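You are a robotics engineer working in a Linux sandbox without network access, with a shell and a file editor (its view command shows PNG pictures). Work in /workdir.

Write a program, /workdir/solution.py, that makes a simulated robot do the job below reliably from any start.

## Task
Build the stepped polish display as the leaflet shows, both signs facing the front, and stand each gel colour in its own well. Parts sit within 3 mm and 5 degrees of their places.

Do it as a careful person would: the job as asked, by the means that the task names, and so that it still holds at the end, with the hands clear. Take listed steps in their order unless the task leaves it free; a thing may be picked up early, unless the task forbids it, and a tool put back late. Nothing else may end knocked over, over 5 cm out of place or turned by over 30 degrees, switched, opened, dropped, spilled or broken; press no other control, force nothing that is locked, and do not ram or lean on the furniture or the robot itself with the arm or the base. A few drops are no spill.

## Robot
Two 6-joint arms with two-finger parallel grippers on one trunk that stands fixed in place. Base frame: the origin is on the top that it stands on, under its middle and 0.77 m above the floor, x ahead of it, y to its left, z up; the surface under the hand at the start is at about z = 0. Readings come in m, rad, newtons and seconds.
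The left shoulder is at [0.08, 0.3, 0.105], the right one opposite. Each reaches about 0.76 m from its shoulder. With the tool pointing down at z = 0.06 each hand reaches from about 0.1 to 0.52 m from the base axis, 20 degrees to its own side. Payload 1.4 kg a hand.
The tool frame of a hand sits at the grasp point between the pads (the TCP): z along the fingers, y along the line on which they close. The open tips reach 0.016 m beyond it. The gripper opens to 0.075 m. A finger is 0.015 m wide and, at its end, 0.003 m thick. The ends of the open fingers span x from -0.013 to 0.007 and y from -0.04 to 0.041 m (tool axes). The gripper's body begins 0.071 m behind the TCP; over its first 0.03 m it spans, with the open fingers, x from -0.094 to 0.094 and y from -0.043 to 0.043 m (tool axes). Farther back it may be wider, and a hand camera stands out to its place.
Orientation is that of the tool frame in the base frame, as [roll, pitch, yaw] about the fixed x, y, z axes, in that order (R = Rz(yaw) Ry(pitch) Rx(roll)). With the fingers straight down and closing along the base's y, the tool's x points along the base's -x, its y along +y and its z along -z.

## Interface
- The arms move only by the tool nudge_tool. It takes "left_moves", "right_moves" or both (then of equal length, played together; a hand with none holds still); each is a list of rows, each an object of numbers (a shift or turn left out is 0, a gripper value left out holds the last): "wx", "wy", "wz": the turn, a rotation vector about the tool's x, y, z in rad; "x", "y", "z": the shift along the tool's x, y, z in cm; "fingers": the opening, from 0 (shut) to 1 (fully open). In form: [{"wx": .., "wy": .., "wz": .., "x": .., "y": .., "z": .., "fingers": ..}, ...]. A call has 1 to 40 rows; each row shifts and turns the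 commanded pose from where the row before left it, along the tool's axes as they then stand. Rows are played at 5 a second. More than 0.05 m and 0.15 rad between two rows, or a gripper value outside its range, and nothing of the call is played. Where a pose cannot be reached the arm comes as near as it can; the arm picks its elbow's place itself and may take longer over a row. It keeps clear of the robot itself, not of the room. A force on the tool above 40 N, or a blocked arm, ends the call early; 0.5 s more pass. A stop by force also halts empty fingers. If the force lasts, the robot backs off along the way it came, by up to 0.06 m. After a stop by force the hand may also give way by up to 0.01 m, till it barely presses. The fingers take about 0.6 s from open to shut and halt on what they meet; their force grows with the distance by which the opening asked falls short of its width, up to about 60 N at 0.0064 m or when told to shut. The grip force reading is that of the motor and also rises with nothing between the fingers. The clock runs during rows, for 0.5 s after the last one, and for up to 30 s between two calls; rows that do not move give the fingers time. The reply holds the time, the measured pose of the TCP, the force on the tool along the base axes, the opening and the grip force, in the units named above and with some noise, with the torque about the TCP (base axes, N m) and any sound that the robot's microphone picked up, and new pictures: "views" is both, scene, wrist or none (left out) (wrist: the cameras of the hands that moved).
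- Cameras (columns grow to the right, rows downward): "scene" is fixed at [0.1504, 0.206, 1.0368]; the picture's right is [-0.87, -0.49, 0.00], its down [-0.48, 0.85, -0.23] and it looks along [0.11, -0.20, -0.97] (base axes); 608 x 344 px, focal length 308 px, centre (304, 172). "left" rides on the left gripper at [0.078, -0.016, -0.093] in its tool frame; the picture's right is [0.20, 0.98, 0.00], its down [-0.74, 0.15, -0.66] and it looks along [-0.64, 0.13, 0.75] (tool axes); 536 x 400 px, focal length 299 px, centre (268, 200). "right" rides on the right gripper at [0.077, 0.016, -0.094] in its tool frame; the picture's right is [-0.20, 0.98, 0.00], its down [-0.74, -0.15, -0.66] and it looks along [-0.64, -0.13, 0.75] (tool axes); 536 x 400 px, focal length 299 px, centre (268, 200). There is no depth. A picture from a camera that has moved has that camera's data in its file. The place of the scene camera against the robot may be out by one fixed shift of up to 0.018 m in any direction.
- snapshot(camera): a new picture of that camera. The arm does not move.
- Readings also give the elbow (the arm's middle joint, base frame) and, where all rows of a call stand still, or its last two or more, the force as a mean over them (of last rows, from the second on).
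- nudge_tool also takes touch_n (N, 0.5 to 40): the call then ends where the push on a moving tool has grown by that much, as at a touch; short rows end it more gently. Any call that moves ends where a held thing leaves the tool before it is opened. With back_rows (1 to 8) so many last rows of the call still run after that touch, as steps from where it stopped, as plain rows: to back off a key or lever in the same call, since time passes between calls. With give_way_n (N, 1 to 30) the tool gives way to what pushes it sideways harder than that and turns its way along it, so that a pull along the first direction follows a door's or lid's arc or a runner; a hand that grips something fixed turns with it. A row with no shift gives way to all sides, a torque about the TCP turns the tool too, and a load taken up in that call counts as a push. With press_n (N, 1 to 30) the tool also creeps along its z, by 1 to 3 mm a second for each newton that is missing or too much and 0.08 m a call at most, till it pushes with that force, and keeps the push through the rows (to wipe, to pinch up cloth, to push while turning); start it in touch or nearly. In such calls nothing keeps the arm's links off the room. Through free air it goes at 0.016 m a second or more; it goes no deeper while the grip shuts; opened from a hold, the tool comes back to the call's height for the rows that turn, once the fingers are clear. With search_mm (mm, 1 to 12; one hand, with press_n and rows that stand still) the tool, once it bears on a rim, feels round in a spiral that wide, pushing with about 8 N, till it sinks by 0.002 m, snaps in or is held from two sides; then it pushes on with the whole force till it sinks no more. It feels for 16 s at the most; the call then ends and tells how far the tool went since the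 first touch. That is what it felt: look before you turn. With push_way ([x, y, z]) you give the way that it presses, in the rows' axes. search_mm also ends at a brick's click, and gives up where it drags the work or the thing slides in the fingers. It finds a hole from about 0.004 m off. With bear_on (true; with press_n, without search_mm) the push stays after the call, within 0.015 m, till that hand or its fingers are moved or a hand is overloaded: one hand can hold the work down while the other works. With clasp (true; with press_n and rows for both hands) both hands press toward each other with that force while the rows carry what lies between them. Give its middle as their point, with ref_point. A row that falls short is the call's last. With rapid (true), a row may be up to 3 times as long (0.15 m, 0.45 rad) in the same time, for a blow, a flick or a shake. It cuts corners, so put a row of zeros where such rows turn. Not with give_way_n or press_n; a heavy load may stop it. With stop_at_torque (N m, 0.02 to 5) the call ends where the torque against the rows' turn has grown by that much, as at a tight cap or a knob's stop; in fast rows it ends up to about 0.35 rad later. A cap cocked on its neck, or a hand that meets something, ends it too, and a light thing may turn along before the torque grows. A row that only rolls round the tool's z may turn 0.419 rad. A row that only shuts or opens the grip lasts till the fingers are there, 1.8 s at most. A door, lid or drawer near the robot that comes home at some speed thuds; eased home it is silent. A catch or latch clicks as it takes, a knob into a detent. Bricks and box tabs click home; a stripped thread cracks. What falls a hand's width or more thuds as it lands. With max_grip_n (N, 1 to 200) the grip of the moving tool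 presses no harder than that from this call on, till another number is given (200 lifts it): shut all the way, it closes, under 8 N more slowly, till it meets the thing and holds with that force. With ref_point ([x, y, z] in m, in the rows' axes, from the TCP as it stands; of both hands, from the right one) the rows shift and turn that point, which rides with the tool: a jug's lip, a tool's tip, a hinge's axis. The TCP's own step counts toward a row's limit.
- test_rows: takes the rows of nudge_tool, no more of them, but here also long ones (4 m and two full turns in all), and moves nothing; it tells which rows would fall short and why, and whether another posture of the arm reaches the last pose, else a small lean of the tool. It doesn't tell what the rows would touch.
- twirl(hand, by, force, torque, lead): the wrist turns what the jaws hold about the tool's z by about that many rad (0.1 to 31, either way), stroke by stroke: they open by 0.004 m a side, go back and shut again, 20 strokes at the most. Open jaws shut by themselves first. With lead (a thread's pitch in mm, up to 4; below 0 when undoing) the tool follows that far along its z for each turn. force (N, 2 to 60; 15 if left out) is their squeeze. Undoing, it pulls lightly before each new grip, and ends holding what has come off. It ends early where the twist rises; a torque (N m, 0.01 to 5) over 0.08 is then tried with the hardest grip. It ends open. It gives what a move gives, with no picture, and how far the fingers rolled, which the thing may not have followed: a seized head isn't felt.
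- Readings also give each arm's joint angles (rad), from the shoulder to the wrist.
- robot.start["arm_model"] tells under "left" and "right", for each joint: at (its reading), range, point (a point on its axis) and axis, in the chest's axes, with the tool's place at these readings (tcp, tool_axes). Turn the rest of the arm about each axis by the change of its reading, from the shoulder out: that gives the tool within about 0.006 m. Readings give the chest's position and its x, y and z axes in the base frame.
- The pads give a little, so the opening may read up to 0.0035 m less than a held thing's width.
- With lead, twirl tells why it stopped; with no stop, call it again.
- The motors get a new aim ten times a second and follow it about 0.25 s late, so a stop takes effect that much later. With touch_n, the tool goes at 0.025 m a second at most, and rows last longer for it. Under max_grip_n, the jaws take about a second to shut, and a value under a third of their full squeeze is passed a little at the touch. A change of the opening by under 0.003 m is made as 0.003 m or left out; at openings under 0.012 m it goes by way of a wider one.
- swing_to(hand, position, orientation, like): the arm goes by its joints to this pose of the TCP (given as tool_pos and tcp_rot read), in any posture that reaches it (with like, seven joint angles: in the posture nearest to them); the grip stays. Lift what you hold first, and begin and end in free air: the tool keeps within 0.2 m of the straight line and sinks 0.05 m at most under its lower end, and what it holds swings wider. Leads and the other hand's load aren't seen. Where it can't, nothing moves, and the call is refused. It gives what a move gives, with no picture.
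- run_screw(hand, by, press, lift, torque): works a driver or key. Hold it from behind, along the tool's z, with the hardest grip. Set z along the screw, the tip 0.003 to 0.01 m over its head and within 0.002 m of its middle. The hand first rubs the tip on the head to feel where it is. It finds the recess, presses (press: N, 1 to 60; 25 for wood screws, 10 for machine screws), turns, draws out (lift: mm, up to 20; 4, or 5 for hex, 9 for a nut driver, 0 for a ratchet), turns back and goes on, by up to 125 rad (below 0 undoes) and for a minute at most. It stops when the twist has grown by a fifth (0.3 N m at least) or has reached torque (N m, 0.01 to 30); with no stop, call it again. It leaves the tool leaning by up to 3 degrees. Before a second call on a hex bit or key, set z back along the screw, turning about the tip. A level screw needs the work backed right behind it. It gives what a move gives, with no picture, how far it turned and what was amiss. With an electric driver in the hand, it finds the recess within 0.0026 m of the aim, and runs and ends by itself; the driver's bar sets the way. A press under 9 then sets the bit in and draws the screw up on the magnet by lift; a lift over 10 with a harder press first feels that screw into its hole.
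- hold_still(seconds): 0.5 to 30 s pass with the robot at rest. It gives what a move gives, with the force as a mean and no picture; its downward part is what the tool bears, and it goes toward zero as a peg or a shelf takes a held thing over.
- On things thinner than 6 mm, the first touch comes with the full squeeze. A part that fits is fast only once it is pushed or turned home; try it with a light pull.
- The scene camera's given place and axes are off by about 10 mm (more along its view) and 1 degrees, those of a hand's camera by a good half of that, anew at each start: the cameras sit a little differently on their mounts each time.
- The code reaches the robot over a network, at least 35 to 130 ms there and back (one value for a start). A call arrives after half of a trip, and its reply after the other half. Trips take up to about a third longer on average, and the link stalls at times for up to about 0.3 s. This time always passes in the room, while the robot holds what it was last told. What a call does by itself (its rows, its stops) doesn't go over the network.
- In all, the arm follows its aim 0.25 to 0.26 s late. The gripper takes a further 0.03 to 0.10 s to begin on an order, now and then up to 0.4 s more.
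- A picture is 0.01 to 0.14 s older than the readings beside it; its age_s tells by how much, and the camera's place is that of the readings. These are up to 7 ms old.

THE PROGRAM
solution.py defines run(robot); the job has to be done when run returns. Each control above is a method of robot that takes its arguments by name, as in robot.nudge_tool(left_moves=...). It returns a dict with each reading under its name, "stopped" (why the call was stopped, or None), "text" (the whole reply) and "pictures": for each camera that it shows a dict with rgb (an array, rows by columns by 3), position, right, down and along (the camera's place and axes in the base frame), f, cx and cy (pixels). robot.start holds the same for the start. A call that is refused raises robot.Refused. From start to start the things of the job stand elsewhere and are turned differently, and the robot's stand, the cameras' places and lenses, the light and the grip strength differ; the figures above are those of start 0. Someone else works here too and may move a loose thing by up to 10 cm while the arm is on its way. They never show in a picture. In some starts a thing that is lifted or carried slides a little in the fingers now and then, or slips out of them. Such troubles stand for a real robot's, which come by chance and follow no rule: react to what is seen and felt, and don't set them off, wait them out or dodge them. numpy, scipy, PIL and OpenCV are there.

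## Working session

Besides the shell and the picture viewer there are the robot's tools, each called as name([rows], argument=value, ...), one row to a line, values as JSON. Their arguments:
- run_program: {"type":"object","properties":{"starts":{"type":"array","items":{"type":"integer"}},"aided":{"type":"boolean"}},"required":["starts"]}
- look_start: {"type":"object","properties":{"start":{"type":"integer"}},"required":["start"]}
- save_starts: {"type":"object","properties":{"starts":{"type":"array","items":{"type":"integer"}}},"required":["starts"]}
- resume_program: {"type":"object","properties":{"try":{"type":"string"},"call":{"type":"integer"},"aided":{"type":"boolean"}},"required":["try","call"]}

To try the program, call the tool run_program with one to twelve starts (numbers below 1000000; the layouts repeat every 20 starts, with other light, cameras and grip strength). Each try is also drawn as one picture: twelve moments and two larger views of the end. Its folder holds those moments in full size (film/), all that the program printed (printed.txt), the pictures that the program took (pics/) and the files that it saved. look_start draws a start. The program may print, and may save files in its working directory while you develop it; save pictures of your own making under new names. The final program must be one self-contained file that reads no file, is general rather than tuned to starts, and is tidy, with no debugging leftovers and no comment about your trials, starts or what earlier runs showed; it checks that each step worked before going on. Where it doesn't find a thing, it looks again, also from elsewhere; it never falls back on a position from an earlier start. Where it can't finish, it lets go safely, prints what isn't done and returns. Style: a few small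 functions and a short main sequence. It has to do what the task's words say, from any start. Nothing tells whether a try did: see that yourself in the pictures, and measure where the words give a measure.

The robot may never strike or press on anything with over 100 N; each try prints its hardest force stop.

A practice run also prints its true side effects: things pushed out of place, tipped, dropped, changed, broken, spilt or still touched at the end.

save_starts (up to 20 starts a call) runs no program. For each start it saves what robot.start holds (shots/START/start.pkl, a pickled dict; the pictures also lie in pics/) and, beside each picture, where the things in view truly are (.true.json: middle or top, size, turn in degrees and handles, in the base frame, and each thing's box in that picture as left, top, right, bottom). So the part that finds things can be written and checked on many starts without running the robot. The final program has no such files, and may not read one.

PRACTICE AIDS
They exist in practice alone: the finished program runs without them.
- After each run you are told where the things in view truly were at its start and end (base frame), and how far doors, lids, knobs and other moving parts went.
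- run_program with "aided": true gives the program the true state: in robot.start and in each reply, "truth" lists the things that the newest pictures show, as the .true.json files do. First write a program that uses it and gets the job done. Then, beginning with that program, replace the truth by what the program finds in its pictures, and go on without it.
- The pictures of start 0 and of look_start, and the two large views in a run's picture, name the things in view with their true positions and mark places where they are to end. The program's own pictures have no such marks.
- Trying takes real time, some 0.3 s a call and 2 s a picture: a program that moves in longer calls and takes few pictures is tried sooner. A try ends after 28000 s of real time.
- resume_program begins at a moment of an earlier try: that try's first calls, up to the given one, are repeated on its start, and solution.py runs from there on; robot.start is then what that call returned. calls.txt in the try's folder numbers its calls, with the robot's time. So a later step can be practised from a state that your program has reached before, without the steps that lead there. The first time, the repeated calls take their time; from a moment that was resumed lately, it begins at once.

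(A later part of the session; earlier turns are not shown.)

```bash
cd /workdir; cat src/a_geom.py src/b_shapes.py src/c_vision.py
```

```text
"""Builds the stepped polish display and fills it with the twelve gel colours.

Lengths are in mm and poses are 4 x 4 matrices. Every part is known by its edges,
which are fitted to the pictures of the hand cameras: one hand works while the
other watches, and each part is lined up with its place before it is lowered.
"""
import contextlib
import dataclasses
import functools
import itertools

import cv2
import numpy as np
from numpy.linalg import inv, norm
from scipy.optimize import least_squares, linear_sum_assignment
from scipy.spatial import ConvexHull
from scipy.spatial.transform import Rotation

DEG = np.pi / 180


class Failed(Exception):
    """A step did not work out."""


# ---------------------------------------------------------------- geometry

def rot(vector):
    return cv2.Rodrigues(np.asarray(vector, float))[0]


def pose(position, rotation=np.eye(3)):
    T = np.eye(4)
    T[:3, :3], T[:3, 3] = rotation, position
    return T


def at(x=0, y=0, z=0, yaw=0):
    return pose([x, y, z], rot([0, 0, yaw * DEG]))


def up(height):
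    return pose([0, 0, height])


def tool(x, y, z, yaw=0, lean=0):
    """A hand whose camera faces along yaw, its fingers leaning that way from straight down."""
    return at(x, y, z, yaw) @ pose([0, 0, 0], rot([0, -lean * DEG, 0]) @ np.diag([-1., 1, -1]))


def apply(T, points):
    return np.asarray(points) @ T[:3, :3].T + T[:3, 3]


def moved(T, twist):
    return T @ pose(twist[:3], rot(twist[3:]))


def offset(A, B):
    """The twist that moves A to B, in A's axes."""
    D = inv(A) @ B
    return np.r_[D[:3, 3], Rotation.from_matrix(D[:3, :3]).as_rotvec()]


def heading(T):
    return np.arctan2(T[1, 0], T[0, 0]) / DEG


def tilt(T):
    return np.arccos(np.clip(T[2, 2], -1, 1)) / DEG


def wrap(angle):
    return (angle + 180) % 360 - 180


def level(T):
    return at(*T[:3, 3], heading(T))


def grid(*axes):
    return np.stack(np.meshgrid(*axes, indexing="ij"), -1).reshape(-1, len(axes)).astype(float)


def span(reach, step):
    return np.arange(-(reach // step), reach // step + 1) * step


def spread(shift, turn):
    """Standard deviations of a pose, from mm and degrees."""
    return np.r_[np.broadcast_to(shift, 3), np.broadcast_to(turn, 3) * DEG]


# ---------------------------------------------------------------- the parts' shapes

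def loop(corners, hole=False):
    """Edges (start, end, dark) round the corners; a hole, anticlockwise, is dark inside."""
    return [(a, b, hole) for a, b in zip(corners, np.roll(corners, -1, 0))]


def rectangle(x, y, width, depth, z):
    return np.array([(x + i * width / 2, y + j * depth / 2, z)
                     for i, j in ((-1, -1), (1, -1), (1, 1), (-1, 1))])


def circle(x, radius, z, count=32):
    angles = np.arange(count) * 2 * np.pi / count
    return np.c_[x + radius * np.cos(angles), radius * np.sin(angles), np.full(count, z)]


def prism(a, b):
    return loop(a) + loop(b) + [(p, q, False) for p, q in zip(a, b)]


def sample(edges, step):
    """Rows of point, direction and dark flag along the edges."""
    rows = [np.zeros((0, 7))]
    for a, b, dark in edges:
        a, b = np.array(a, float), np.array(b, float)
        length = norm(b - a)
        count = max(1, round(length / step))
        points = a + np.outer((np.arange(count) + .5) / count, b - a)
        rows.append(np.c_[points, np.tile(np.r_[(b - a) / length, dark], (count, 1))])
    return np.vstack(rows)


class Shape:
    """Edges to look for, convex solids that hide and collide, and spots that pass a test of colour."""

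    def __init__(self, edges, solids, step=3., looks=(), sunk=-np.inf):
        self.edges, self.looks = sample(edges, step), dict(looks)
        self.sunk = sunk  # below this height the edges are inside a rack
        self.corners = np.vstack(solids)
        struts = [(a, b, False) for solid in solids if len(solid) < 12 for a, b in itertools.combinations(solid, 2)]
        cloud = np.vstack([self.corners, sample(struts, 7)[:, :3]])
        self.cloud = cloud[np.unique(cloud // 5, axis=0, return_index=True)[1].tolist() + list(range(len(self.corners)))]
        self.solids = [np.unique(ConvexHull(s).equations.round(5), axis=0) for s in solids]

    def outline(self, eye):
        return self.edges

    def hides(self, points, eye, margin):
        hidden = np.zeros(len(points), bool)
        for planes in self.solids:
            here = points @ planes[:, :3].T + planes[:, 3] - margin
            there = planes[:, :3] @ eye + planes[:, 3] - margin
            cut = here / np.where(here == there, 1e-9, here - there)
            enter = np.where(here > 0, np.where(there > 0, 2, cut), 0).max(1)
            leave = np.where((here <= 0) & (there > 0), cut, 1).min(1)
            hidden |= enter < leave
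        return hidden

    def distance(self, points, far=20):
        points = points[((points > self.corners.min(0) - far) & (points < self.corners.max(0) + far)).all(1)]
        return min((points @ p[:, :3].T + p[:, 3]).max(1).min(initial=far) for p in self.solids)


class Turned(Shape):
    """A shape of round sections, each a list of (radius, height); its outline depends on the eye."""

    def __init__(self, sections, rims):
        self.sections = sections
        super().__init__([edge for rim in rims for edge in loop(circle(0, *rim))],
                         [np.vstack([circle(0, *ring, 24) for ring in section]) for section in sections])

    def outline(self, eye):
        flanks = []
        for section, side in itertools.product(self.sections, (-1, 1)):
            angle = np.arctan2(eye[1], eye[0]) + side * np.arccos(min(section[0][0] / norm(eye[:2]), 1))
            flanks.append([(r * np.cos(angle), r * np.sin(angle), z) for r, z in section[:2]] + [False])
        return np.vstack([self.edges, sample(flanks, 1.5)])


class Sign(Shape):
    """A card of 4 mm from one half of its outline. Its ends tell where it is only when it is seen from a face."""

    def __init__(self, half, looks):
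        profile, (x, z) = half + [(-x, z) for x, z in half[::-1]], np.max(half, 0)
        sides = [edge for y in (-2, 2) for edge in loop([(x, y, z) for x, z in profile])]
        tips = [((x, -2, z), (x, 2, z), False) for x, z in profile if z == half[-1][1]]
        super().__init__([(a, b, dark) for a, b, dark in sides if a[2] == b[2]], [grid((-x, x), (-2, 2), (0, z))],
                         2.5, looks, RACK)
        self.ends, self.tips = sample([(a, b, dark) for a, b, dark in sides if a[2] != b[2]], 1), sample(tips, .7)

    def outline(self, eye):
        return np.vstack([self.edges, self.ends if abs(eye[1]) > 35 else self.tips[self.tips[:, 0] * eye[0] > 0]])


def is_brown(r, g, b):
    return (r > 1.08 * g) & (r > 1.12 * b) & (g < 135)


def is_pink(r, g, b):
    return (r > .98 * g) & (b > .88 * g) & (r > 100)


def is_white(r, g, b):
    return (r < 1.3 * b) & (g > 90)


def is_black(r, g, b):
    return (g < 55) & (r < 1.5 * g + 6)


def is_plum(r, g, b):
    return (g < 55) & (r > 1.4 * g + 3)


def is_lettered(r, g, b):
    ground = cv2.morphologyEx(g, cv2.MORPH_OPEN, np.ones((9, 9)))
    return cv2.dilate(np.uint8((ground < 55) & (g > 1.4 * ground + 15)), np.ones((3, 3))) > 0


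def board(width, depth, holes, looks):
    foot, top = rectangle(0, 0, width, depth, 0), rectangle(0, 0, width, depth, 16)
    rims = [edge for hole in holes for edge in loop(hole, True)]
    return Shape(prism(foot, top) + rims, [np.vstack([foot, top])], 3, looks)


def side_panel():
    profile, blocks = [(-80, 0)], [(58, 80, 0, 145), (58, 66.5, 0, 165), (71.5, 80, 0, 165)]
    for y, z in STEPS:
        profile += [(y - 23, z), (y - 8, z), (y - 8, z + 16), (y + 8, z + 16), (y + 8, z), (y + 23, z)]
        blocks += [(y - 23, 80, 0, z), (y - 8, y + 8, 0, z + 16)]
    profile += [(58, 165), (66.5, 165), (66.5, 145), (71.5, 145), (71.5, 165), (80, 165), (80, 0)]
    faces = [np.array([(x, y, z) for y, z in profile]) for x in (-3, 3)]
    spots = [(0, y, z + h) for y, z in STEPS for h in (-4, 8)] + [(0, 69, z) for z in (30, 70, 110)]
    return Shape(prism(*faces), [grid((-3, 3), b[:2], b[2:]) for b in blocks], 2.5, {is_white: np.array(spots)}, RACK)


def finger(side):
    tip, back, heel = (5.5, -.4, 16), (-6, -.4, 16), (-48, 2, -30)
    flank = [(5.5, 2.9, 16), (5.7, 7.45, -10.5), (5.8, 23.7, -50)]
    edges = [(tip, back), (back, heel), (tip, (5.8, 3.3, -55)), flank[:2], flank[1:]]
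    waist = [flank[1], (5.7, 1, -10.5), (-30, 1, -10.5), (-30, 6, -10.5)]
    solids = [[tip, back, flank[0], (-6, 2.9, 16)] + waist,
              waist + [flank[2], (5.8, 3, -50), heel, (-48, 14, -30), (-48, 3, -50), (-48, 24, -50)],
              [heel, (-48, 14, -30), *grid([-94], (3, 26), (-46, -62)), *grid([9], (3, 26), (-50, -62))]]
    mirror = np.array([1, side, 1])
    return Shape([(a * mirror, b * mirror, False) for a, b in edges], [s * mirror for s in solids], 1.5)


RACK = 13
STEPS = ((-57, 20), (-11, 45), (35, 70))  # middle and height of a side panel's steps
WELLS = (-63, -21, 21, 63)
COLOURS = dict(white=(215, 210, 205), grey=(88, 88, 90), brown=(90, 46, 24), black=(32, 25, 20),
               green=(37, 95, 28), teal=(40, 165, 168), blue=(40, 52, 146), purple=(80, 27, 105),
               pink=(192, 108, 136), red=(180, 30, 33), orange=(184, 80, 14), yellow=(210, 188, 35))
BASE = board(240, 200, [rectangle(-95, 8, 7, 161, 16), rectangle(95, 8, 7, 161, 16), rectangle(0, -87, 81, 5, 16)],
             {is_brown: grid((-110, -60, 0, 60, 110), (-70, 0, 90), [16])})
SHELF = board(220, 42, [rectangle(x, 0, 7, 17, 16) for x in (-95, 95)] + [circle(x, 15.05, 16) for x in WELLS],
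              {is_pink: grid((-104, -84, -42, 0, 42, 84, 104), (-14, 14), [16])})
HEADER = Sign([(91.5, 0), (91.5, 10), (98.5, 10), (98.5, 0), (110, 0), (110, 42), (107.7, 47.7), (102, 50)],
              {is_plum: grid((-100, -80, -60, 60, 80, 100), [0], (20, 40)), is_lettered: grid(span(40, 8), [0], [25])})
PRICE = Sign([(40, 0), (40, 36)],
             {is_black: grid((-36, 36), [0], (14, 22, 32)), is_lettered: grid(span(25, 5), [0], [23])})
PANEL = side_panel()
BOTTLE = Turned([[(14, 0), (14, 31), (12.5, 36), (9.5, 39)], [(9.3, 42), (8.2, 72)]],
                [(14, .4), (14.2, 23.4), (14.2, 24.6), (9.8, 39), (9.8, 42), (8.2, 71.8)])
FINGERS = finger(-1), finger(1)
WRIST = Shape([], [grid((-94, 10), (-44, 44), (-84, -55)), grid((-94, -14), (-30, 30), (-195, -84))])
CAMERA = Shape([], [grid((-13, 13), (-13, 13), (-26, 0))])
SHOULDER = Shape([], [np.vstack([circle(0, *ring, 16) for ring in ((60, 0), (44, 130), (25, 165))])])

# ---------------------------------------------------------------- seeing

class Body:
    """A pose on a parent (or in the room), how unsure it is, and a shape if it has one."""

    def __init__(self, local, doubt=np.zeros(6), shape=None, parent=None):
        self.local, self.doubt, self.shape, self.parent = local, doubt, shape, parent
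        self.support = self.seen = self.merit = 0
        self.home = self.colour = None  # its place on the parent once it is seated, and the colour of a gel

    @property
    def pose(self):
        return self.parent.pose @ self.local if self.parent else self.local

    def chain(self):
        return [self] + (self.parent.chain() if self.parent else [])

    def attach(self, parent, doubt, home=None):
        self.local = inv(parent.pose) @ self.pose if parent else self.pose
        self.parent, self.doubt, self.home = parent, doubt, home


class Shot:
    """A picture, the camera that took it and the bodies that may block the view."""

    def __init__(self, picture, camera, blockers):
        self.rgb, self.camera, self.blockers = picture["rgb"], camera, blockers
        self.focal, self.centre = picture["f"], np.array([picture["cx"], picture["cy"]]) - .5
        self.size = np.array(self.rgb.shape[1::-1])
        self.image = cv2.GaussianBlur(self.rgb.astype(np.float32), (0, 0), .7)
        self.maps = {}

    def project(self, points):
        local = apply(inv(self.camera.pose), points)
        return local[..., :2] / np.maximum(local[..., 2:], 1) * self.focal + self.centre

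    def in_view(self, points, own=None, skip=None):
        pixels, eye = self.project(points), self.camera.pose[:3, 3]
        free = ((pixels > 4) & (pixels < self.size - 5)).all(1)
        for body in {*self.blockers, own} - {None, skip}:
            back = inv(body.pose)
            margin = -.15 if body is own else 1.2
            free[free] = ~body.shape.hides(apply(back, points[free]), apply(back, eye), margin)
        return free

    def edges(self, thing):
        rows = thing.shape.outline(apply(inv(thing.pose), self.camera.pose[:3, 3]))
        points = apply(thing.pose, rows[:, :3])
        return rows[self.in_view(points, thing) & (points[:, 2] > thing.shape.sunk)]

    def trace(self, T, rows):
        """Where edge samples fall in the picture, and their normals there."""
        pixels = self.project(apply(T, rows[:, :3]))
        along = self.project(apply(T, rows[:, :3] + .1 * rows[:, 3:6])) - pixels
        return pixels, along[:, ::-1] * [-1, 1] / (norm(along, axis=1, keepdims=True) + 1e-9)

    def match(self, T, rows, window):
        """The likeliest real edge across each sample: pixel, normal, weight and bright side."""
        pixels, normals = self.trace(T, rows)
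        steps = span(window + 1.5, .5)
        profile = 0
        for aside in (-1.2, 0, 1.2):
            line = pixels + aside * normals[:, ::-1] * [-1, 1]
            spots = (line[:, None] + steps[:, None] * normals[:, None]).astype(np.float32)
            profile += cv2.remap(self.image, spots, None, cv2.INTER_CUBIC, None, cv2.BORDER_REPLICATE) / 3
        change, steps = profile[:, 2:] - profile[:, :-2], steps[2:-2]
        slope, rise = norm(change, axis=2), np.sign(change.sum(2))[:, 1:-1]
        before, peak, after = slope[:, :-2], slope[:, 1:-1], slope[:, 2:]
        strength = peak / np.sqrt(profile[:, 2:-2].mean(2).clip(0) / 100 + .15)
        strength *= (peak > before) & (peak >= after) & (rise * rows[:, 6:] >= 0)
        best = np.arange(len(rows)), (np.sqrt(strength) * np.exp(-(steps / window) ** 2)).argmax(1)
        shift = steps[best[1]] + (.25 * (before - after) / np.minimum(before - 2 * peak + after, -1e-6))[best]
        weight = np.clip((strength[best] - 3) / 10, 0, 1)
        return pixels + np.where(weight > 0, shift, 0)[:, None] * normals, normals, weight, rise[best]

    def edge_maps(self, slack):
        """For eight directions, how much of an edge there is within slack pixels."""
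        if slack not in self.maps:
            dx, dy = (cv2.Sobel(np.sqrt(self.image + 10), -1, i, 1 - i) / 8 for i in (1, 0))
            maps = []
            for angle in np.arange(8) * np.pi / 8:
                across = norm(dx * np.cos(angle) + dy * np.sin(angle), axis=2)
                along = norm(dy * np.cos(angle) - dx * np.sin(angle), axis=2)
                edge = np.clip((across - 1.5 * along) / .5, 0, 1).astype(np.float32)
                edge = cv2.dilate(edge, np.ones((2 * slack - 1,) * 2))
                maps.append(cv2.GaussianBlur(edge, (0, 0), .5 * slack + .3))
            self.maps[slack] = np.array(maps)
        return self.maps[slack]

    def clean_maps(self, slack):
        """The edge maps, marked down where the picture is busy with edges of all directions."""
        if -slack not in self.maps:
            maps = self.edge_maps(slack)
            self.maps[-slack] = maps - .7 * np.roll(maps, 4, 0)
        return self.maps[-slack]

    def index(self, points):
        pixels = np.rint(self.project(points)).astype(int).clip(0, self.size - 1)
        return pixels[..., 1], pixels[..., 0]

    def ways(self, T, rows):
        """Which of the eight edge maps each edge sample belongs to."""
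        normals = self.trace(T, rows)[1]
        return np.rint(np.arctan2(normals[:, 1], normals[:, 0]) * 8 / np.pi).astype(int) % 8

    def coloured(self, test):
        if test not in self.maps:
            self.maps[test] = test(*self.image.transpose(2, 0, 1))
        return self.maps[test]

    def free(self):
        """For every fourth pixel, whether it looks past the hand."""
        rows, columns = np.arange(0, self.size[1], 4), np.arange(0, self.size[0], 4)
        rays = (grid(rows, columns)[:, ::-1] - self.centre) / self.focal
        return self.in_view(apply(self.camera.pose, 170 * np.c_[rays, np.ones(len(rays))])).reshape(len(rows), -1)

    def gather(self, maps, points, *layers):
        """For each set of points, the sum of the maps' values there and how many of them are in view."""
        v, u = self.index(points)
        shown = self.free[v // 4, u // 4]
        return np.array([(maps[(*layers, v, u)] * shown).sum(1), shown.sum(1)])

    def score(self, thing, shifts, slack):
        """The edge evidence for the thing at each of these shifts in the room."""
        rows = self.edges(thing)
        rows = rows[::len(rows) // 150 + 1]
        v, u = self.index(apply(thing.pose, rows[:, :3]) + shifts[:, None])
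        return self.edge_maps(slack)[self.ways(thing.pose, rows), v, u].sum(1)


def snap(shots, body, things, shifts, slack=1):
    """Shift the body, along its own axes, to where the things' edges agree best with the pictures."""
    total = -1e-3 * norm(shifts, axis=1)
    for shot, thing in itertools.product(shots, things):
        sense = (body in thing.chain()) - (body in shot.camera.chain())
        if sense:
            total += shot.score(thing, sense * shifts @ body.pose[:3, :3].T, slack)
    body.local = body.local @ pose(shifts[total.argmax()])


def edge_equations(shot, thing, rows, found, bodies):
    """The edge samples' misses in pixels, and their derivatives by each body's twist."""
    points, camera = apply(thing.pose, rows[:, :3]), shot.camera.pose
    local, (pixels, normals) = apply(inv(camera), points), found[:2]
    pull = np.c_[normals, -(normals * local[:, :2]).sum(1) / local[:, 2]] * shot.focal / local[:, 2:]
    pull = pull @ camera[:3, :3].T
    columns = []
    for body in bodies:
        sense = (body in thing.chain()) - (body in shot.camera.chain())
        T = body.pose
        columns.append(sense * body.doubt * np.c_[pull @ T[:3, :3], np.cross(points - T[:3, 3], pull) @ T[:3, :3]])
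    return ((pixels - shot.project(points)) * normals).sum(1), np.hstack(columns)


def unsure(shots, things):
    chains = [body for end in things + [shot.camera for shot in shots] for body in end.chain()]
    return [body for body in dict.fromkeys(chains) if body.doubt.any()]


def restore(saved):
    for body, local in saved.items():
        body.local = local


def fit(shots, things, windows=(4, 3, 2, 2)):
    """Move all unsure bodies until the things' edges lie on those in the pictures."""
    bodies = unsure(shots, things)
    starts, count = [body.local if body.home is None else body.home for body in bodies], 6 * len(bodies)
    twists = [offset(start, body.local) / np.where(body.doubt, body.doubt, 1) for start, body in zip(starts, bodies)]
    state = np.r_[np.ravel(twists), np.zeros(len(shots))]  # the last tell how far each picture's bright sides swell
    pairs = [(k, shot, thing, shot.edges(thing)) for k, shot in enumerate(shots) for thing in things]
    pairs = [pair for pair in pairs if len(pair[3])]
    hits = {thing: [] for thing in things}
    for window in windows:
        matches = [shot.match(thing.pose, rows, window) for _, shot, thing, rows in pairs]
        for _ in range(3):
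            normal, gradient = np.eye(len(state)), -state
            hits = {thing: [] for thing in things}
            for (k, shot, thing, rows), found in zip(pairs, matches):
                miss, jacobian = edge_equations(shot, thing, rows, found, bodies)
                swell = np.outer(-.15 * found[3], np.arange(len(shots)) == k)
                jacobian, miss = np.c_[jacobian, swell], miss - swell @ state[count:]
                weight = 2.5 / window * found[2] / (1 + (5 * miss / window) ** 2)
                normal = normal + jacobian.T * weight @ jacobian
                gradient = gradient + jacobian.T * weight @ miss
                hits[thing] += list((found[2] > .1) & (abs(miss) < .8))
            state = state + np.linalg.solve(normal, gradient)
            for k, (body, start) in enumerate(zip(bodies, starts)):
                body.local = moved(start, state[6 * k:6 * k + 6] * body.doubt)
    for thing, hit in hits.items():
        thing.seen, thing.support = len(hit), sum(hit) / max(len(hit), 20)


def likeness(shots, shape, places, yaw, slack):
    """How much of the shape's colour and outline the pictures show, at each of these places."""
    turn, score = at(yaw=yaw), np.zeros(len(places))
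    likely = np.ones(len(places), bool)
    for test, spots in shape.looks.items():
        points = apply(turn, spots) + places[likely, None]
        hits, shown = np.sum([shot.gather(shot.coloured(test), points) for shot in shots], 0)
        likely[likely] = hits > .5 * np.maximum(shown, .4 * len(spots) * len(shots) ** .5)
    tiles = places[:, :2] // 70 @ [1, 100]
    for tile in np.unique(tiles[likely]):
        kept, found = likely & (tiles == tile), []
        T = at(*places[kept].mean(0), yaw)
        for shot in shots:
            eye = apply(inv(T), shot.camera.pose[:3, 3])
            rows = shape.outline(eye)
            rows = rows[::len(rows) // 200 + 1]
            rows = rows[~shape.hides(rows[:, :3], eye, -.15)]
            points = apply(turn, rows[:, :3]) + places[kept, None]
            found.append(shot.gather(shot.clean_maps(slack), points, shot.ways(T, rows)) / len(rows))
        hits, shown = np.sum(found, 0)
        score[kept] = hits / (.7 * shown + .3 * len(shots) ** .5)
    return score


def search(shots, shape, places, yaws, doubt, slack, count):
    """Upright bodies of this shape that the pictures may show among these places, the best first."""
    scores, found = np.array([likeness(shots, shape, places, yaw, slack) for yaw in yaws if count]), []
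    start = {body: body.local for body in unsure(shots, [])}
    while len(found) < count and scores.max() > .15:
        i, j = np.unravel_index(scores.argmax(), scores.shape)
        found.append(Body(at(*places[j], yaws[i]), doubt, shape))
        fit(shots, found[-1:], (3 * slack, 2 * slack, slack, 3, 2))
        restore(start)
        found[-1].merit = scores.max() ** .5 * found[-1].support
        scores[np.ix_(abs(wrap(yaws - yaws[i])) < 12, norm(places - places[j], axis=1) < 14)] = 0
    return sorted(found, key=lambda thing: -thing.merit)


def hone(shots, thing, reach, tries=3, mates=()):
    """Fit one thing that may be off by reach, from several beginnings; gives the share of edges found."""
    things = list(dict.fromkeys([thing, *mates]))
    bodies, dice = unsure(shots, things), np.random.default_rng(0)
    mover = next(body for body in thing.chain() if body.doubt.any())
    start = {body: body.local for body in bodies}
    best = -1, 0, start
    shifts = grid(*[span(d, max(1, reach / 8)) for d in np.minimum(reach, 3 * mover.doubt[:3])])
    for attempt in range(tries + 1):
        restore(start)
        mover.local = moved(mover.local, dice.normal(size=6) * mover.doubt * [0, 0, 0, .6, .6, .6] * (attempt > 1))
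        if attempt:
            snap(shots, mover, [thing], shifts, 2 + (reach > 12))
        fit(shots, things, (4, 3, 2, 2) if attempt < 2 else (10, 6, 4, 3, 2, 2))
        if thing.support > best[0] + .02:
            best = thing.support, thing.seen, {body: body.local for body in bodies}
        if best[0] > .92:
            break
    thing.support, thing.seen = best[:2]
    restore(best[2])
    return thing.support
```

```bash
cd /workdir; cat src/d_arm.py src/e_calib.py src/f_way.py
```

```text
# ---------------------------------------------------------------- moving

def tool_reading(reply, name):
    rotation = Rotation.from_euler("xyz", reply[name + "_tcp_rot"]).as_matrix()
    return pose(1000 * np.array(reply[name + "_tool_pos"]), rotation)


def frame(position, axes):
    return pose(1000 * np.array(position), Rotation.from_matrix(np.transpose(axes)).as_matrix())


def camera_reading(picture):
    return frame(picture["position"], [picture["right"], picture["down"], picture["along"]])


class Arm(Body):
    """An arm; as a body it is the true pose of its tool, as far as that is known."""

    def __init__(self, robot, name):
        super().__init__(np.eye(4))
        self.robot, self.name, self.side = robot, name, 1 if name == "left" else -1
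        start, joints = robot.start, [0, 1, 3, 4, 5, 6]
        model, chest = start["arm_model"][name], np.array([0, 0, .105])
        self.rest, self.limits = np.array(model["at"])[joints], np.array(model["range"])[joints]
        self.pivots, self.axes = 1000 * (np.array(model["point"])[joints] + chest), np.array(model["axis"])[joints]
        self.rest_pose = frame(model["tcp"] + chest, model["tool_axes"])
        self.command = tool_reading(start, name)
        self.mount = inv(self.command) @ camera_reading(start["pictures"][name])
        self.camera = Body(self.mount, parent=self)
        self.fingers = [Body(np.eye(4), shape=shape, parent=self) for shape in FINGERS]
        self.gripper = self.fingers + [Body(np.eye(4), shape=WRIST, parent=self),
                                       Body(np.eye(4), shape=CAMERA, parent=self.camera)]
        self.middle = self.solve(tool(340, 300 * self.side, 70))[0]
        self.angles, self.lead, self.expected = self.rest, np.zeros(6), self.local
        self.load = self.grasped = None
        self.adopt(np.zeros(18))
        self.read(start)

    def adopt(self, errors):
        """Take on errors of the joints, the stand and the flange, given in their usual spreads."""
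        self.errors, self.bias = errors, errors[:6] * [.8, .4, .5, 2.2, 1.7, 2.8] * DEG
        self.flange = moved(np.eye(4), errors[6:12] * spread((.6, .6, 1.5), (.25, .15, .1)))
        tip = rot((errors[12:15] * [.35, .4, .05] - [0, .45, 0]) * DEG)
        drift = self.forward(self.middle)[0][:3, 3] - tip @ self.forward(self.middle + self.bias)[0][:3, 3]
        self.stand = pose(drift + errors[15:] * [1.6, 1.4, 1], tip)

    def truly(self, angles):
        return self.stand @ self.forward(angles + self.bias)[0] @ self.flange

    def motors(self, T):
        """The motor angles that bring the tool truly to T, and how far they keep from their limits."""
        angles, solved = self.solve(inv(self.stand) @ T @ inv(self.flange))
        angles = angles - self.bias
        return angles, (np.c_[angles, -angles] - self.limits * [1, -1]).min() if solved else -1

    def forward(self, angles):
        T, pivots, axes = np.eye(4), [], []
        for pivot, axis, angle in zip(self.pivots, self.axes, angles - self.rest):
            pivots.append(apply(T, pivot))
            axes.append(T[:3, :3] @ axis)
            turn = rot(axis * angle)
            T = T @ pose(pivot - turn @ pivot, turn)
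        T = T @ self.rest_pose
        return T, np.c_[np.cross(axes, T[:3, 3] - pivots) / 200, axes].T, pivots

    def bearing(self, T):
        x, y = T[:2, 3] - self.pivots[0, :2]
        return np.arctan2(y, x) / DEG

    def solve(self, T):
        """The joint angles for a tool pose, and whether there are any."""
        angles = self.rest + [self.bearing(T) * DEG * self.axes[0, 2], 0, 0, 0, 0, 0]
        angles[5] += heading(inv(self.forward(angles)[0]) @ T) * DEG * self.axes[5] @ self.rest_pose[:3, 2]
        for _ in range(40):
            now, jacobian, _ = self.forward(angles)
            miss = (offset(now, T).reshape(2, 3) @ now[:3, :3].T / [[200], [1]]).ravel()
            if abs(miss).max() < 1e-5:
                return angles, True
            step = np.linalg.solve(jacobian.T @ jacobian + 1e-4 * np.eye(6), jacobian.T @ miss)
            angles = angles + step * min(1, .4 / abs(step).max())
        return angles, False

    def locate(self, reading):
        """Take a new reading, keeping the correction that the last pictures gave."""
        correction = self.local @ inv(self.expected)
        self.reading, self.angles = reading, self.solve(reading)[0]
        self.expected = self.truly(self.angles)
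        self.local = correction @ self.expected

    def read(self, reply):
        self.locate(tool_reading(reply, self.name))
        self.width = 1000 * reply[self.name + "_width"]
        self.force = np.array(reply[self.name + "_contact_force"])
        for body, side in zip(self.fingers, (-1, 1)):
            body.local = at(y=side * self.width / 2)

    def aim(self, T):
        """The command that should bring the tool truly to T."""
        return self.forward(self.motors(self.expected @ inv(self.local) @ T)[0] + self.lead)[0]

    def learn(self, gain=.6):
        """Lead the joints by more of what they trail their command."""
        lag = self.solve(self.command)[0] - self.angles
        self.lead = np.clip(self.lead + gain * (lag - self.lead), -.09, .09)

    def rows(self, commands):
        twists = [offset(a, b) for a, b in zip([self.command] + commands, commands)]
        return [dict(zip(("x", "y", "z", "wx", "wy", "wz"), map(float, t / [10, 10, 10, 1, 1, 1]))) for t in twists]

    def play(self, commands, opening=None):
        for first in range(0, len(commands), 40):
            rows = self.rows(commands[first:first + 40])
            if opening is not None:
                rows[0]["fingers"] = min(opening / 75, 1)
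            reply = self.robot.nudge_tool(**{self.name + "_moves": rows})
            self.read(reply)
            self.command = commands[first:first + 40][-1]
            trouble = reply["stopped"] or reply.get(self.name + " hand out of reach, approached as far as the arm can")
            if trouble:
                LOG('TROUBLE', self.name, trouble[:200], P(self.reading), P(self.command))
                self.resume()
                raise Failed(f"the {self.name} arm did not get there: {trouble}")

    def resume(self):
        """Make the place where the arm stopped its commanded pose."""
        self.command, self.lead = self.reading, np.zeros(6)
        with contextlib.suppress(self.robot.Refused):
            self.read(self.robot.swing_to(hand=self.name, position=(self.reading[:3, 3] / 1000).tolist(),
                                          orientation=Rotation.from_matrix(self.reading[:3, :3]).as_euler("xyz").tolist()))

    def line(self, start, end, pace):
        """Evenly spaced commands along a straight line, pace mm apart at most."""
        twist = offset(start, end)
        count = int(max(norm(twist[:3]) / pace, norm(twist[3:]) / min(.12, pace / 150))) + 1
        return [moved(start, twist * k / count) for k in range(1, count + 1)]

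    def arc(self, *stops):
        """Tool poses that turn all joints evenly from one set of angles to the next, easing in and out."""
        path = []
        for a, b in zip(stops, stops[1:]):
            for count in itertools.count(max(2, int(abs(b - a).max() / .2))):
                shares = np.linspace(0, 1, count + 1)
                angles = a + np.outer(shares - .1 * np.sin(2 * np.pi * shares), b - a)
                poses = [self.forward(q)[0] for q in angles]
                twists = np.array([offset(p, q) for p, q in zip(poses, poses[1:])])
                if norm(twists[:, :3], axis=1).max() < 40 and norm(twists[:, 3:], axis=1).max() < .145:
                    break
            path += poses[1:]
        return path

    def way(self, goals):
        return self.arc(self.solve(self.command)[0], *[self.motors(goal)[0] for goal in goals])

    def can_reach(self, goals):
        """Whether the robot itself finds these poses in reach, one after the other."""
        commands = self.way(goals[:1])[2::3] + [self.forward(self.motors(goal)[0])[0] for goal in goals]
        text = self.robot.test_rows(**{self.name + "_moves": self.rows(commands)})["text"]
        LOG('TEST', text[:300], P(commands[-1])) if text != 'every row is in reach' else 0
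        return "every row is in reach" in text.lower()

    def cloud(self, opening):
        """Points all over the hand, in the tool's axes."""
        return np.vstack([FINGERS[0].cloud - [0, opening / 2, 0], FINGERS[1].cloud + [0, opening / 2, 0],
                          WRIST.cloud, apply(self.camera.local, CAMERA.cloud)])

    def travel(self, *goals, opening=None):
        """Swing through free air by way of these poses."""
        self.local, self.lead, path = self.expected, np.zeros(6), self.way(goals)
        self.play(path + path[-1:], opening)

    def slide(self, goal, pace=10, opening=None):
        self.play(self.line(self.command, self.aim(goal), pace), opening)

    def settle(self, goal, tolerance=.5, tries=4, pace=6):
        """Work against the joints' friction until the tool is at the goal."""
        for _ in range(tries):
            miss = offset(goal, self.local).reshape(2, 3) @ goal[:3, :3].T * [[1, 1, .4], [80, 80, 80]]
            if norm(miss) < tolerance:
                break
            self.slide(goal, pace)
            self.learn()

    def relax(self):
        """Stop pressing on whatever the hand touches."""
        self.lead = np.zeros(6)
        self.play(self.line(self.command, self.reading, 5))

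    def grip(self, opening):
        self.play([self.command] * 3, opening)

    def recall(self, picture, blockers=()):
        """Take the pose that the arm had for this picture."""
        self.locate(camera_reading(picture) @ inv(self.mount))
        return Shot(picture, self.camera, self.gripper[:3] + list(blockers))

    def still(self, picture):
        """A shot that stays where it was taken when the arm moves on."""
        self.recall(picture)
        hand = Body(self.pose, self.doubt)
        return Shot(picture, Body(self.camera.local, parent=hand),
                    [Body(body.local, shape=body.shape, parent=hand) for body in self.gripper[:3]])

    def picture(self):
        """A picture taken at rest."""
        for _ in range(3):
            picture, before = self.robot.snapshot(camera=self.name)["pictures"][self.name], self.reading
            self.locate(camera_reading(picture) @ inv(self.mount))
            if norm(offset(before, self.reading)[:3]) < .4:
                break
        return picture

    def shot(self, blockers=()):
        return self.recall(self.picture(), blockers)


# ---------------------------------------------------------------- getting to know the arms

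def calibrate_camera(arm, pictures):
    """Find where the camera sits on the hand, from the open fingers that all its pictures share."""
    mean = dict(pictures[0], rgb=np.mean([picture["rgb"] for picture in pictures], axis=0))
    shot = Shot(mean, arm.camera, [])
    snap([shot], arm.camera, arm.fingers, grid(*[span(21, 1.5)] * 3), 2)
    arm.camera.doubt = spread(5, .35)
    fit([shot], arm.fingers, (6, 4, 3, 2, 2))
    arm.camera.doubt = np.zeros(6)
    if min(body.support for body in arm.fingers) < .5:
        raise Failed(f"the {arm.name} camera does not show its fingers")


def calibrate_joints(sightings):
    """Fit the arms' errors to sightings (arm, angles, base seen from the tool); gives the base's pose."""
    arms = list(dict.fromkeys(arm for arm, _, _ in sightings))

    def soften(misses):
        return (misses / (1 + (misses ** 2).mean(-1, keepdims=True) / 6) ** .4).ravel()

    def cost(x):
        own, bases = x.reshape(len(arms), 21), {}
        for arm, values in zip(arms, own):
            arm.adopt(values[3:])
            bases[arm] = at(*values[:2], 0, values[2])
        misses = [offset(bases[arm], arm.truly(angles) @ seen) for arm, angles, seen in sightings]
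        return np.r_[soften(misses / spread(.7, .17)), soften(2 * (own[0, :3] - own[-1, :3]) * [1, 1, 3]),
                     own[:, 3:].ravel()]

    guesses = [arm.truly(angles) @ seen for arm, angles, seen in sightings]
    guess = min(guesses, key=lambda T: sum(min(norm(offset(T, U) / spread(3, 1)), 30) for U in guesses))
    x = np.ravel([np.r_[guess[:2, 3], heading(guess), arm.errors] for arm in arms])
    x = least_squares(cost, x, max_nfev=25).x
    cost(x)
    return at(*x[-21:-19], 0, x[-19])


def calibrate(views):
    """Find the base in these views (arm, picture) and the arms' errors with it; None unless the views agree."""
    sightings, base = {}, None
    for anywhere in (True, False, False):
        for k, (arm, picture) in enumerate(views):
            if k not in sightings:
                shot = arm.recall(picture)
                for thing in find_base(shot)[:1] if anywhere or base is None else [Body(base, spread(15, 3), BASE)]:
                    if hone([shot], thing, 15, 1 if anywhere else 5) > .92 and thing.seen > 300:
                        sightings[k] = arm, arm.angles, inv(arm.pose) @ thing.pose
        if sightings:
            base = calibrate_joints(list(sightings.values()))
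    misses = [norm(offset(base, arm.truly(angles) @ seen)[:3]) for arm, angles, seen in sightings.values()]
    seen_by = [arm for arm, _, _ in sightings.values()]
    LOG('calibration', np.array(misses))
    return base if min(seen_by.count(arm) for arm, _ in views) > 2 and max(misses) < 6 else None


def find_base(shot, doubt=spread(25, 5)):
    places = grid(np.arange(130, 460, 6), span(160, 6), [0])
    return search([shot], BASE, places, np.arange(-180, 180, 4.), doubt, 5, 6)


# ---------------------------------------------------------------- finding a way

class Cell:
    """The arms and all that is known of the things on the table."""

    def __init__(self, robot):
        self.left, self.right = self.arms = Arm(robot, "left"), Arm(robot, "right")
        self.base, self.lane, self.loose, self.built, self.vacated = None, None, [], {}, []

    @property
    def things(self):
        return [thing for thing in [self.base, *self.built.values(), *self.loose] if thing]

    @property
    def display(self):
        return [self.base, *self.built.values()]

    def other(self, arm):
        return self.right if arm is self.left else self.left

    def without(self, *bodies):
        return [thing for thing in self.things if thing not in bodies]

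    def shot(self, arm):
        return arm.shot(self.things + self.other(arm).gripper)


def clearances(cloud, poses, things):
    """How near these points of a hand come to the table, the robot and the things at each pose, up to 20 mm."""
    things = things + [Body(at(80, y), shape=SHOULDER) for y in (-300, 300)]
    placed = [(inv(thing.pose), thing.shape, apply(thing.pose, thing.shape.corners)) for thing in things]
    boxes = np.array([(corners.min(0) - 20, corners.max(0) + 20) for _, _, corners in placed])
    for T in poses:
        points = apply(T, cloud)
        near = ((boxes[:, 0] < points.max(0)) & (boxes[:, 1] > points.min(0))).all(1)
        yield min([20, points[:, 2].min()] + [shape.distance(apply(back, points))
                                              for back, shape, _ in itertools.compress(placed, near)])


def rate(arm, poses, opening, obstacles, least=2):
    """How awkward these poses are for the arm: infinite if out of reach or too near to something."""
    slack = min(arm.motors(T)[1] for T in poses)
    room = min(clearances(arm.cloud(opening), poses, obstacles)) if slack > .02 + .01 * least else least
    return -min(slack / .2, 1) - 2 * min(room / 10, 1) if room > least else np.inf


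def choose(cell, options):
    """The plan of the cheapest option (cost, arm, poses, plan) that the robot finds in reach; the other arm parks."""
    for cost, arm, poses, plan in sorted(options, key=lambda option: option[0])[:12]:
        if cost < np.inf:
            park(cell, cell.other(arm))
            if arm.can_reach(poses):
                LOG('chose', arm.name, cost, P(poses[-1]))
                return plan


def raised(arm, T, rise, back):
    """The pose higher and nearer to the arm's foot, leaning as much more as its reach needs."""
    T = pose(up(rise)[:3, 3] + back * (arm.pivots[0] - T[:3, 3]) * [1, 1, 0]) @ T
    for lean in (0, 10, 20, 30):
        leaning = moved(T, [0, 0, 0, 0, -lean * DEG, 0])
        if arm.motors(leaning)[1] > .04:
            break
    return leaning


def go(cell, arm, goal, opening=None):
    """Swing to the goal by the shortest of several ways that keeps the hand and its load clear."""
    cloud = arm.cloud(max(arm.width, opening or 0))
    if arm.load:
        cloud = np.vstack([cloud, apply(inv(arm.pose) @ arm.load.pose, arm.load.shape.cloud)])
    obstacles, ends = cell.without(arm.load), (arm.expected, goal)
    rooms, best, way = list(clearances(cloud, ends, obstacles)), -7, None
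    detours = [(0, 0), (30, 0), (60, 0), (100, 0), (30, .25), (70, .25), (120, .25), (150, 0), (60, .45), (150, .4)]
    for pair in sorted(itertools.product(detours, repeat=2), key=lambda pair: np.sum(np.multiply(pair, [1, 300]))):
        stops = [raised(arm, T, *detour) for T, detour in zip(ends, pair) if detour[0]] + [goal]
        solved = [arm.motors(T) for T in stops]
        if min(slack for _, slack in solved) <= 0:
            continue
        angles, margin = [arm.angles] + [q for q, _ in solved], np.inf
        poses = [arm.truly(q) for a, b in zip(angles, angles[1:])
                 for q in np.linspace(a, b, int(50 * abs(b - a).max()) + 2)]
        for T, room in zip(poses, clearances(cloud, poses, obstacles)):
            wanted = min(15, *[r - 1 + .15 * norm((T - end)[:3, 3]) for r, end in zip(rooms, ends)])
            margin = min(margin, room - wanted if room > min(3, min(rooms) - 1) else -np.inf)
            if margin <= best:
                break
        if margin > best:
            best, way = margin, stops
        if best >= 0:
            break
    LOG('go', arm.name, P(ends[0]), P(goal), best, np.round(rooms)) if best < 0 else 0
    if way is None:
        raise Failed(f"no free way for the {arm.name} hand")
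    arm.travel(*way, opening=opening)


def mirrored(arm, x, y, z, yaw, lean):
    """A pose of the left hand, or its mirror image for the right one."""
    return tool(x, arm.side * y, z, -arm.side * yaw, lean)


def park(cell, arm):
    place = mirrored(arm, 230, 300, 200, 10, 22)
    if norm(offset(arm.pose, place) / spread(25, 8)) > 1:
        go(cell, arm, place)


def view_from(cell, views, opening):
    """A shot from the handiest of these poses, by either free hand."""
    plan = choose(cell, [(rate(arm, [T], opening, cell.things) + .01 * k, arm, [T], (arm, T))
                         for k, T in enumerate(views) for arm in cell.arms if not arm.load])
    if not plan:
        raise Failed("no hand can look there")
    go(cell, *plan, opening)
    return cell.shot(plan[0])
```

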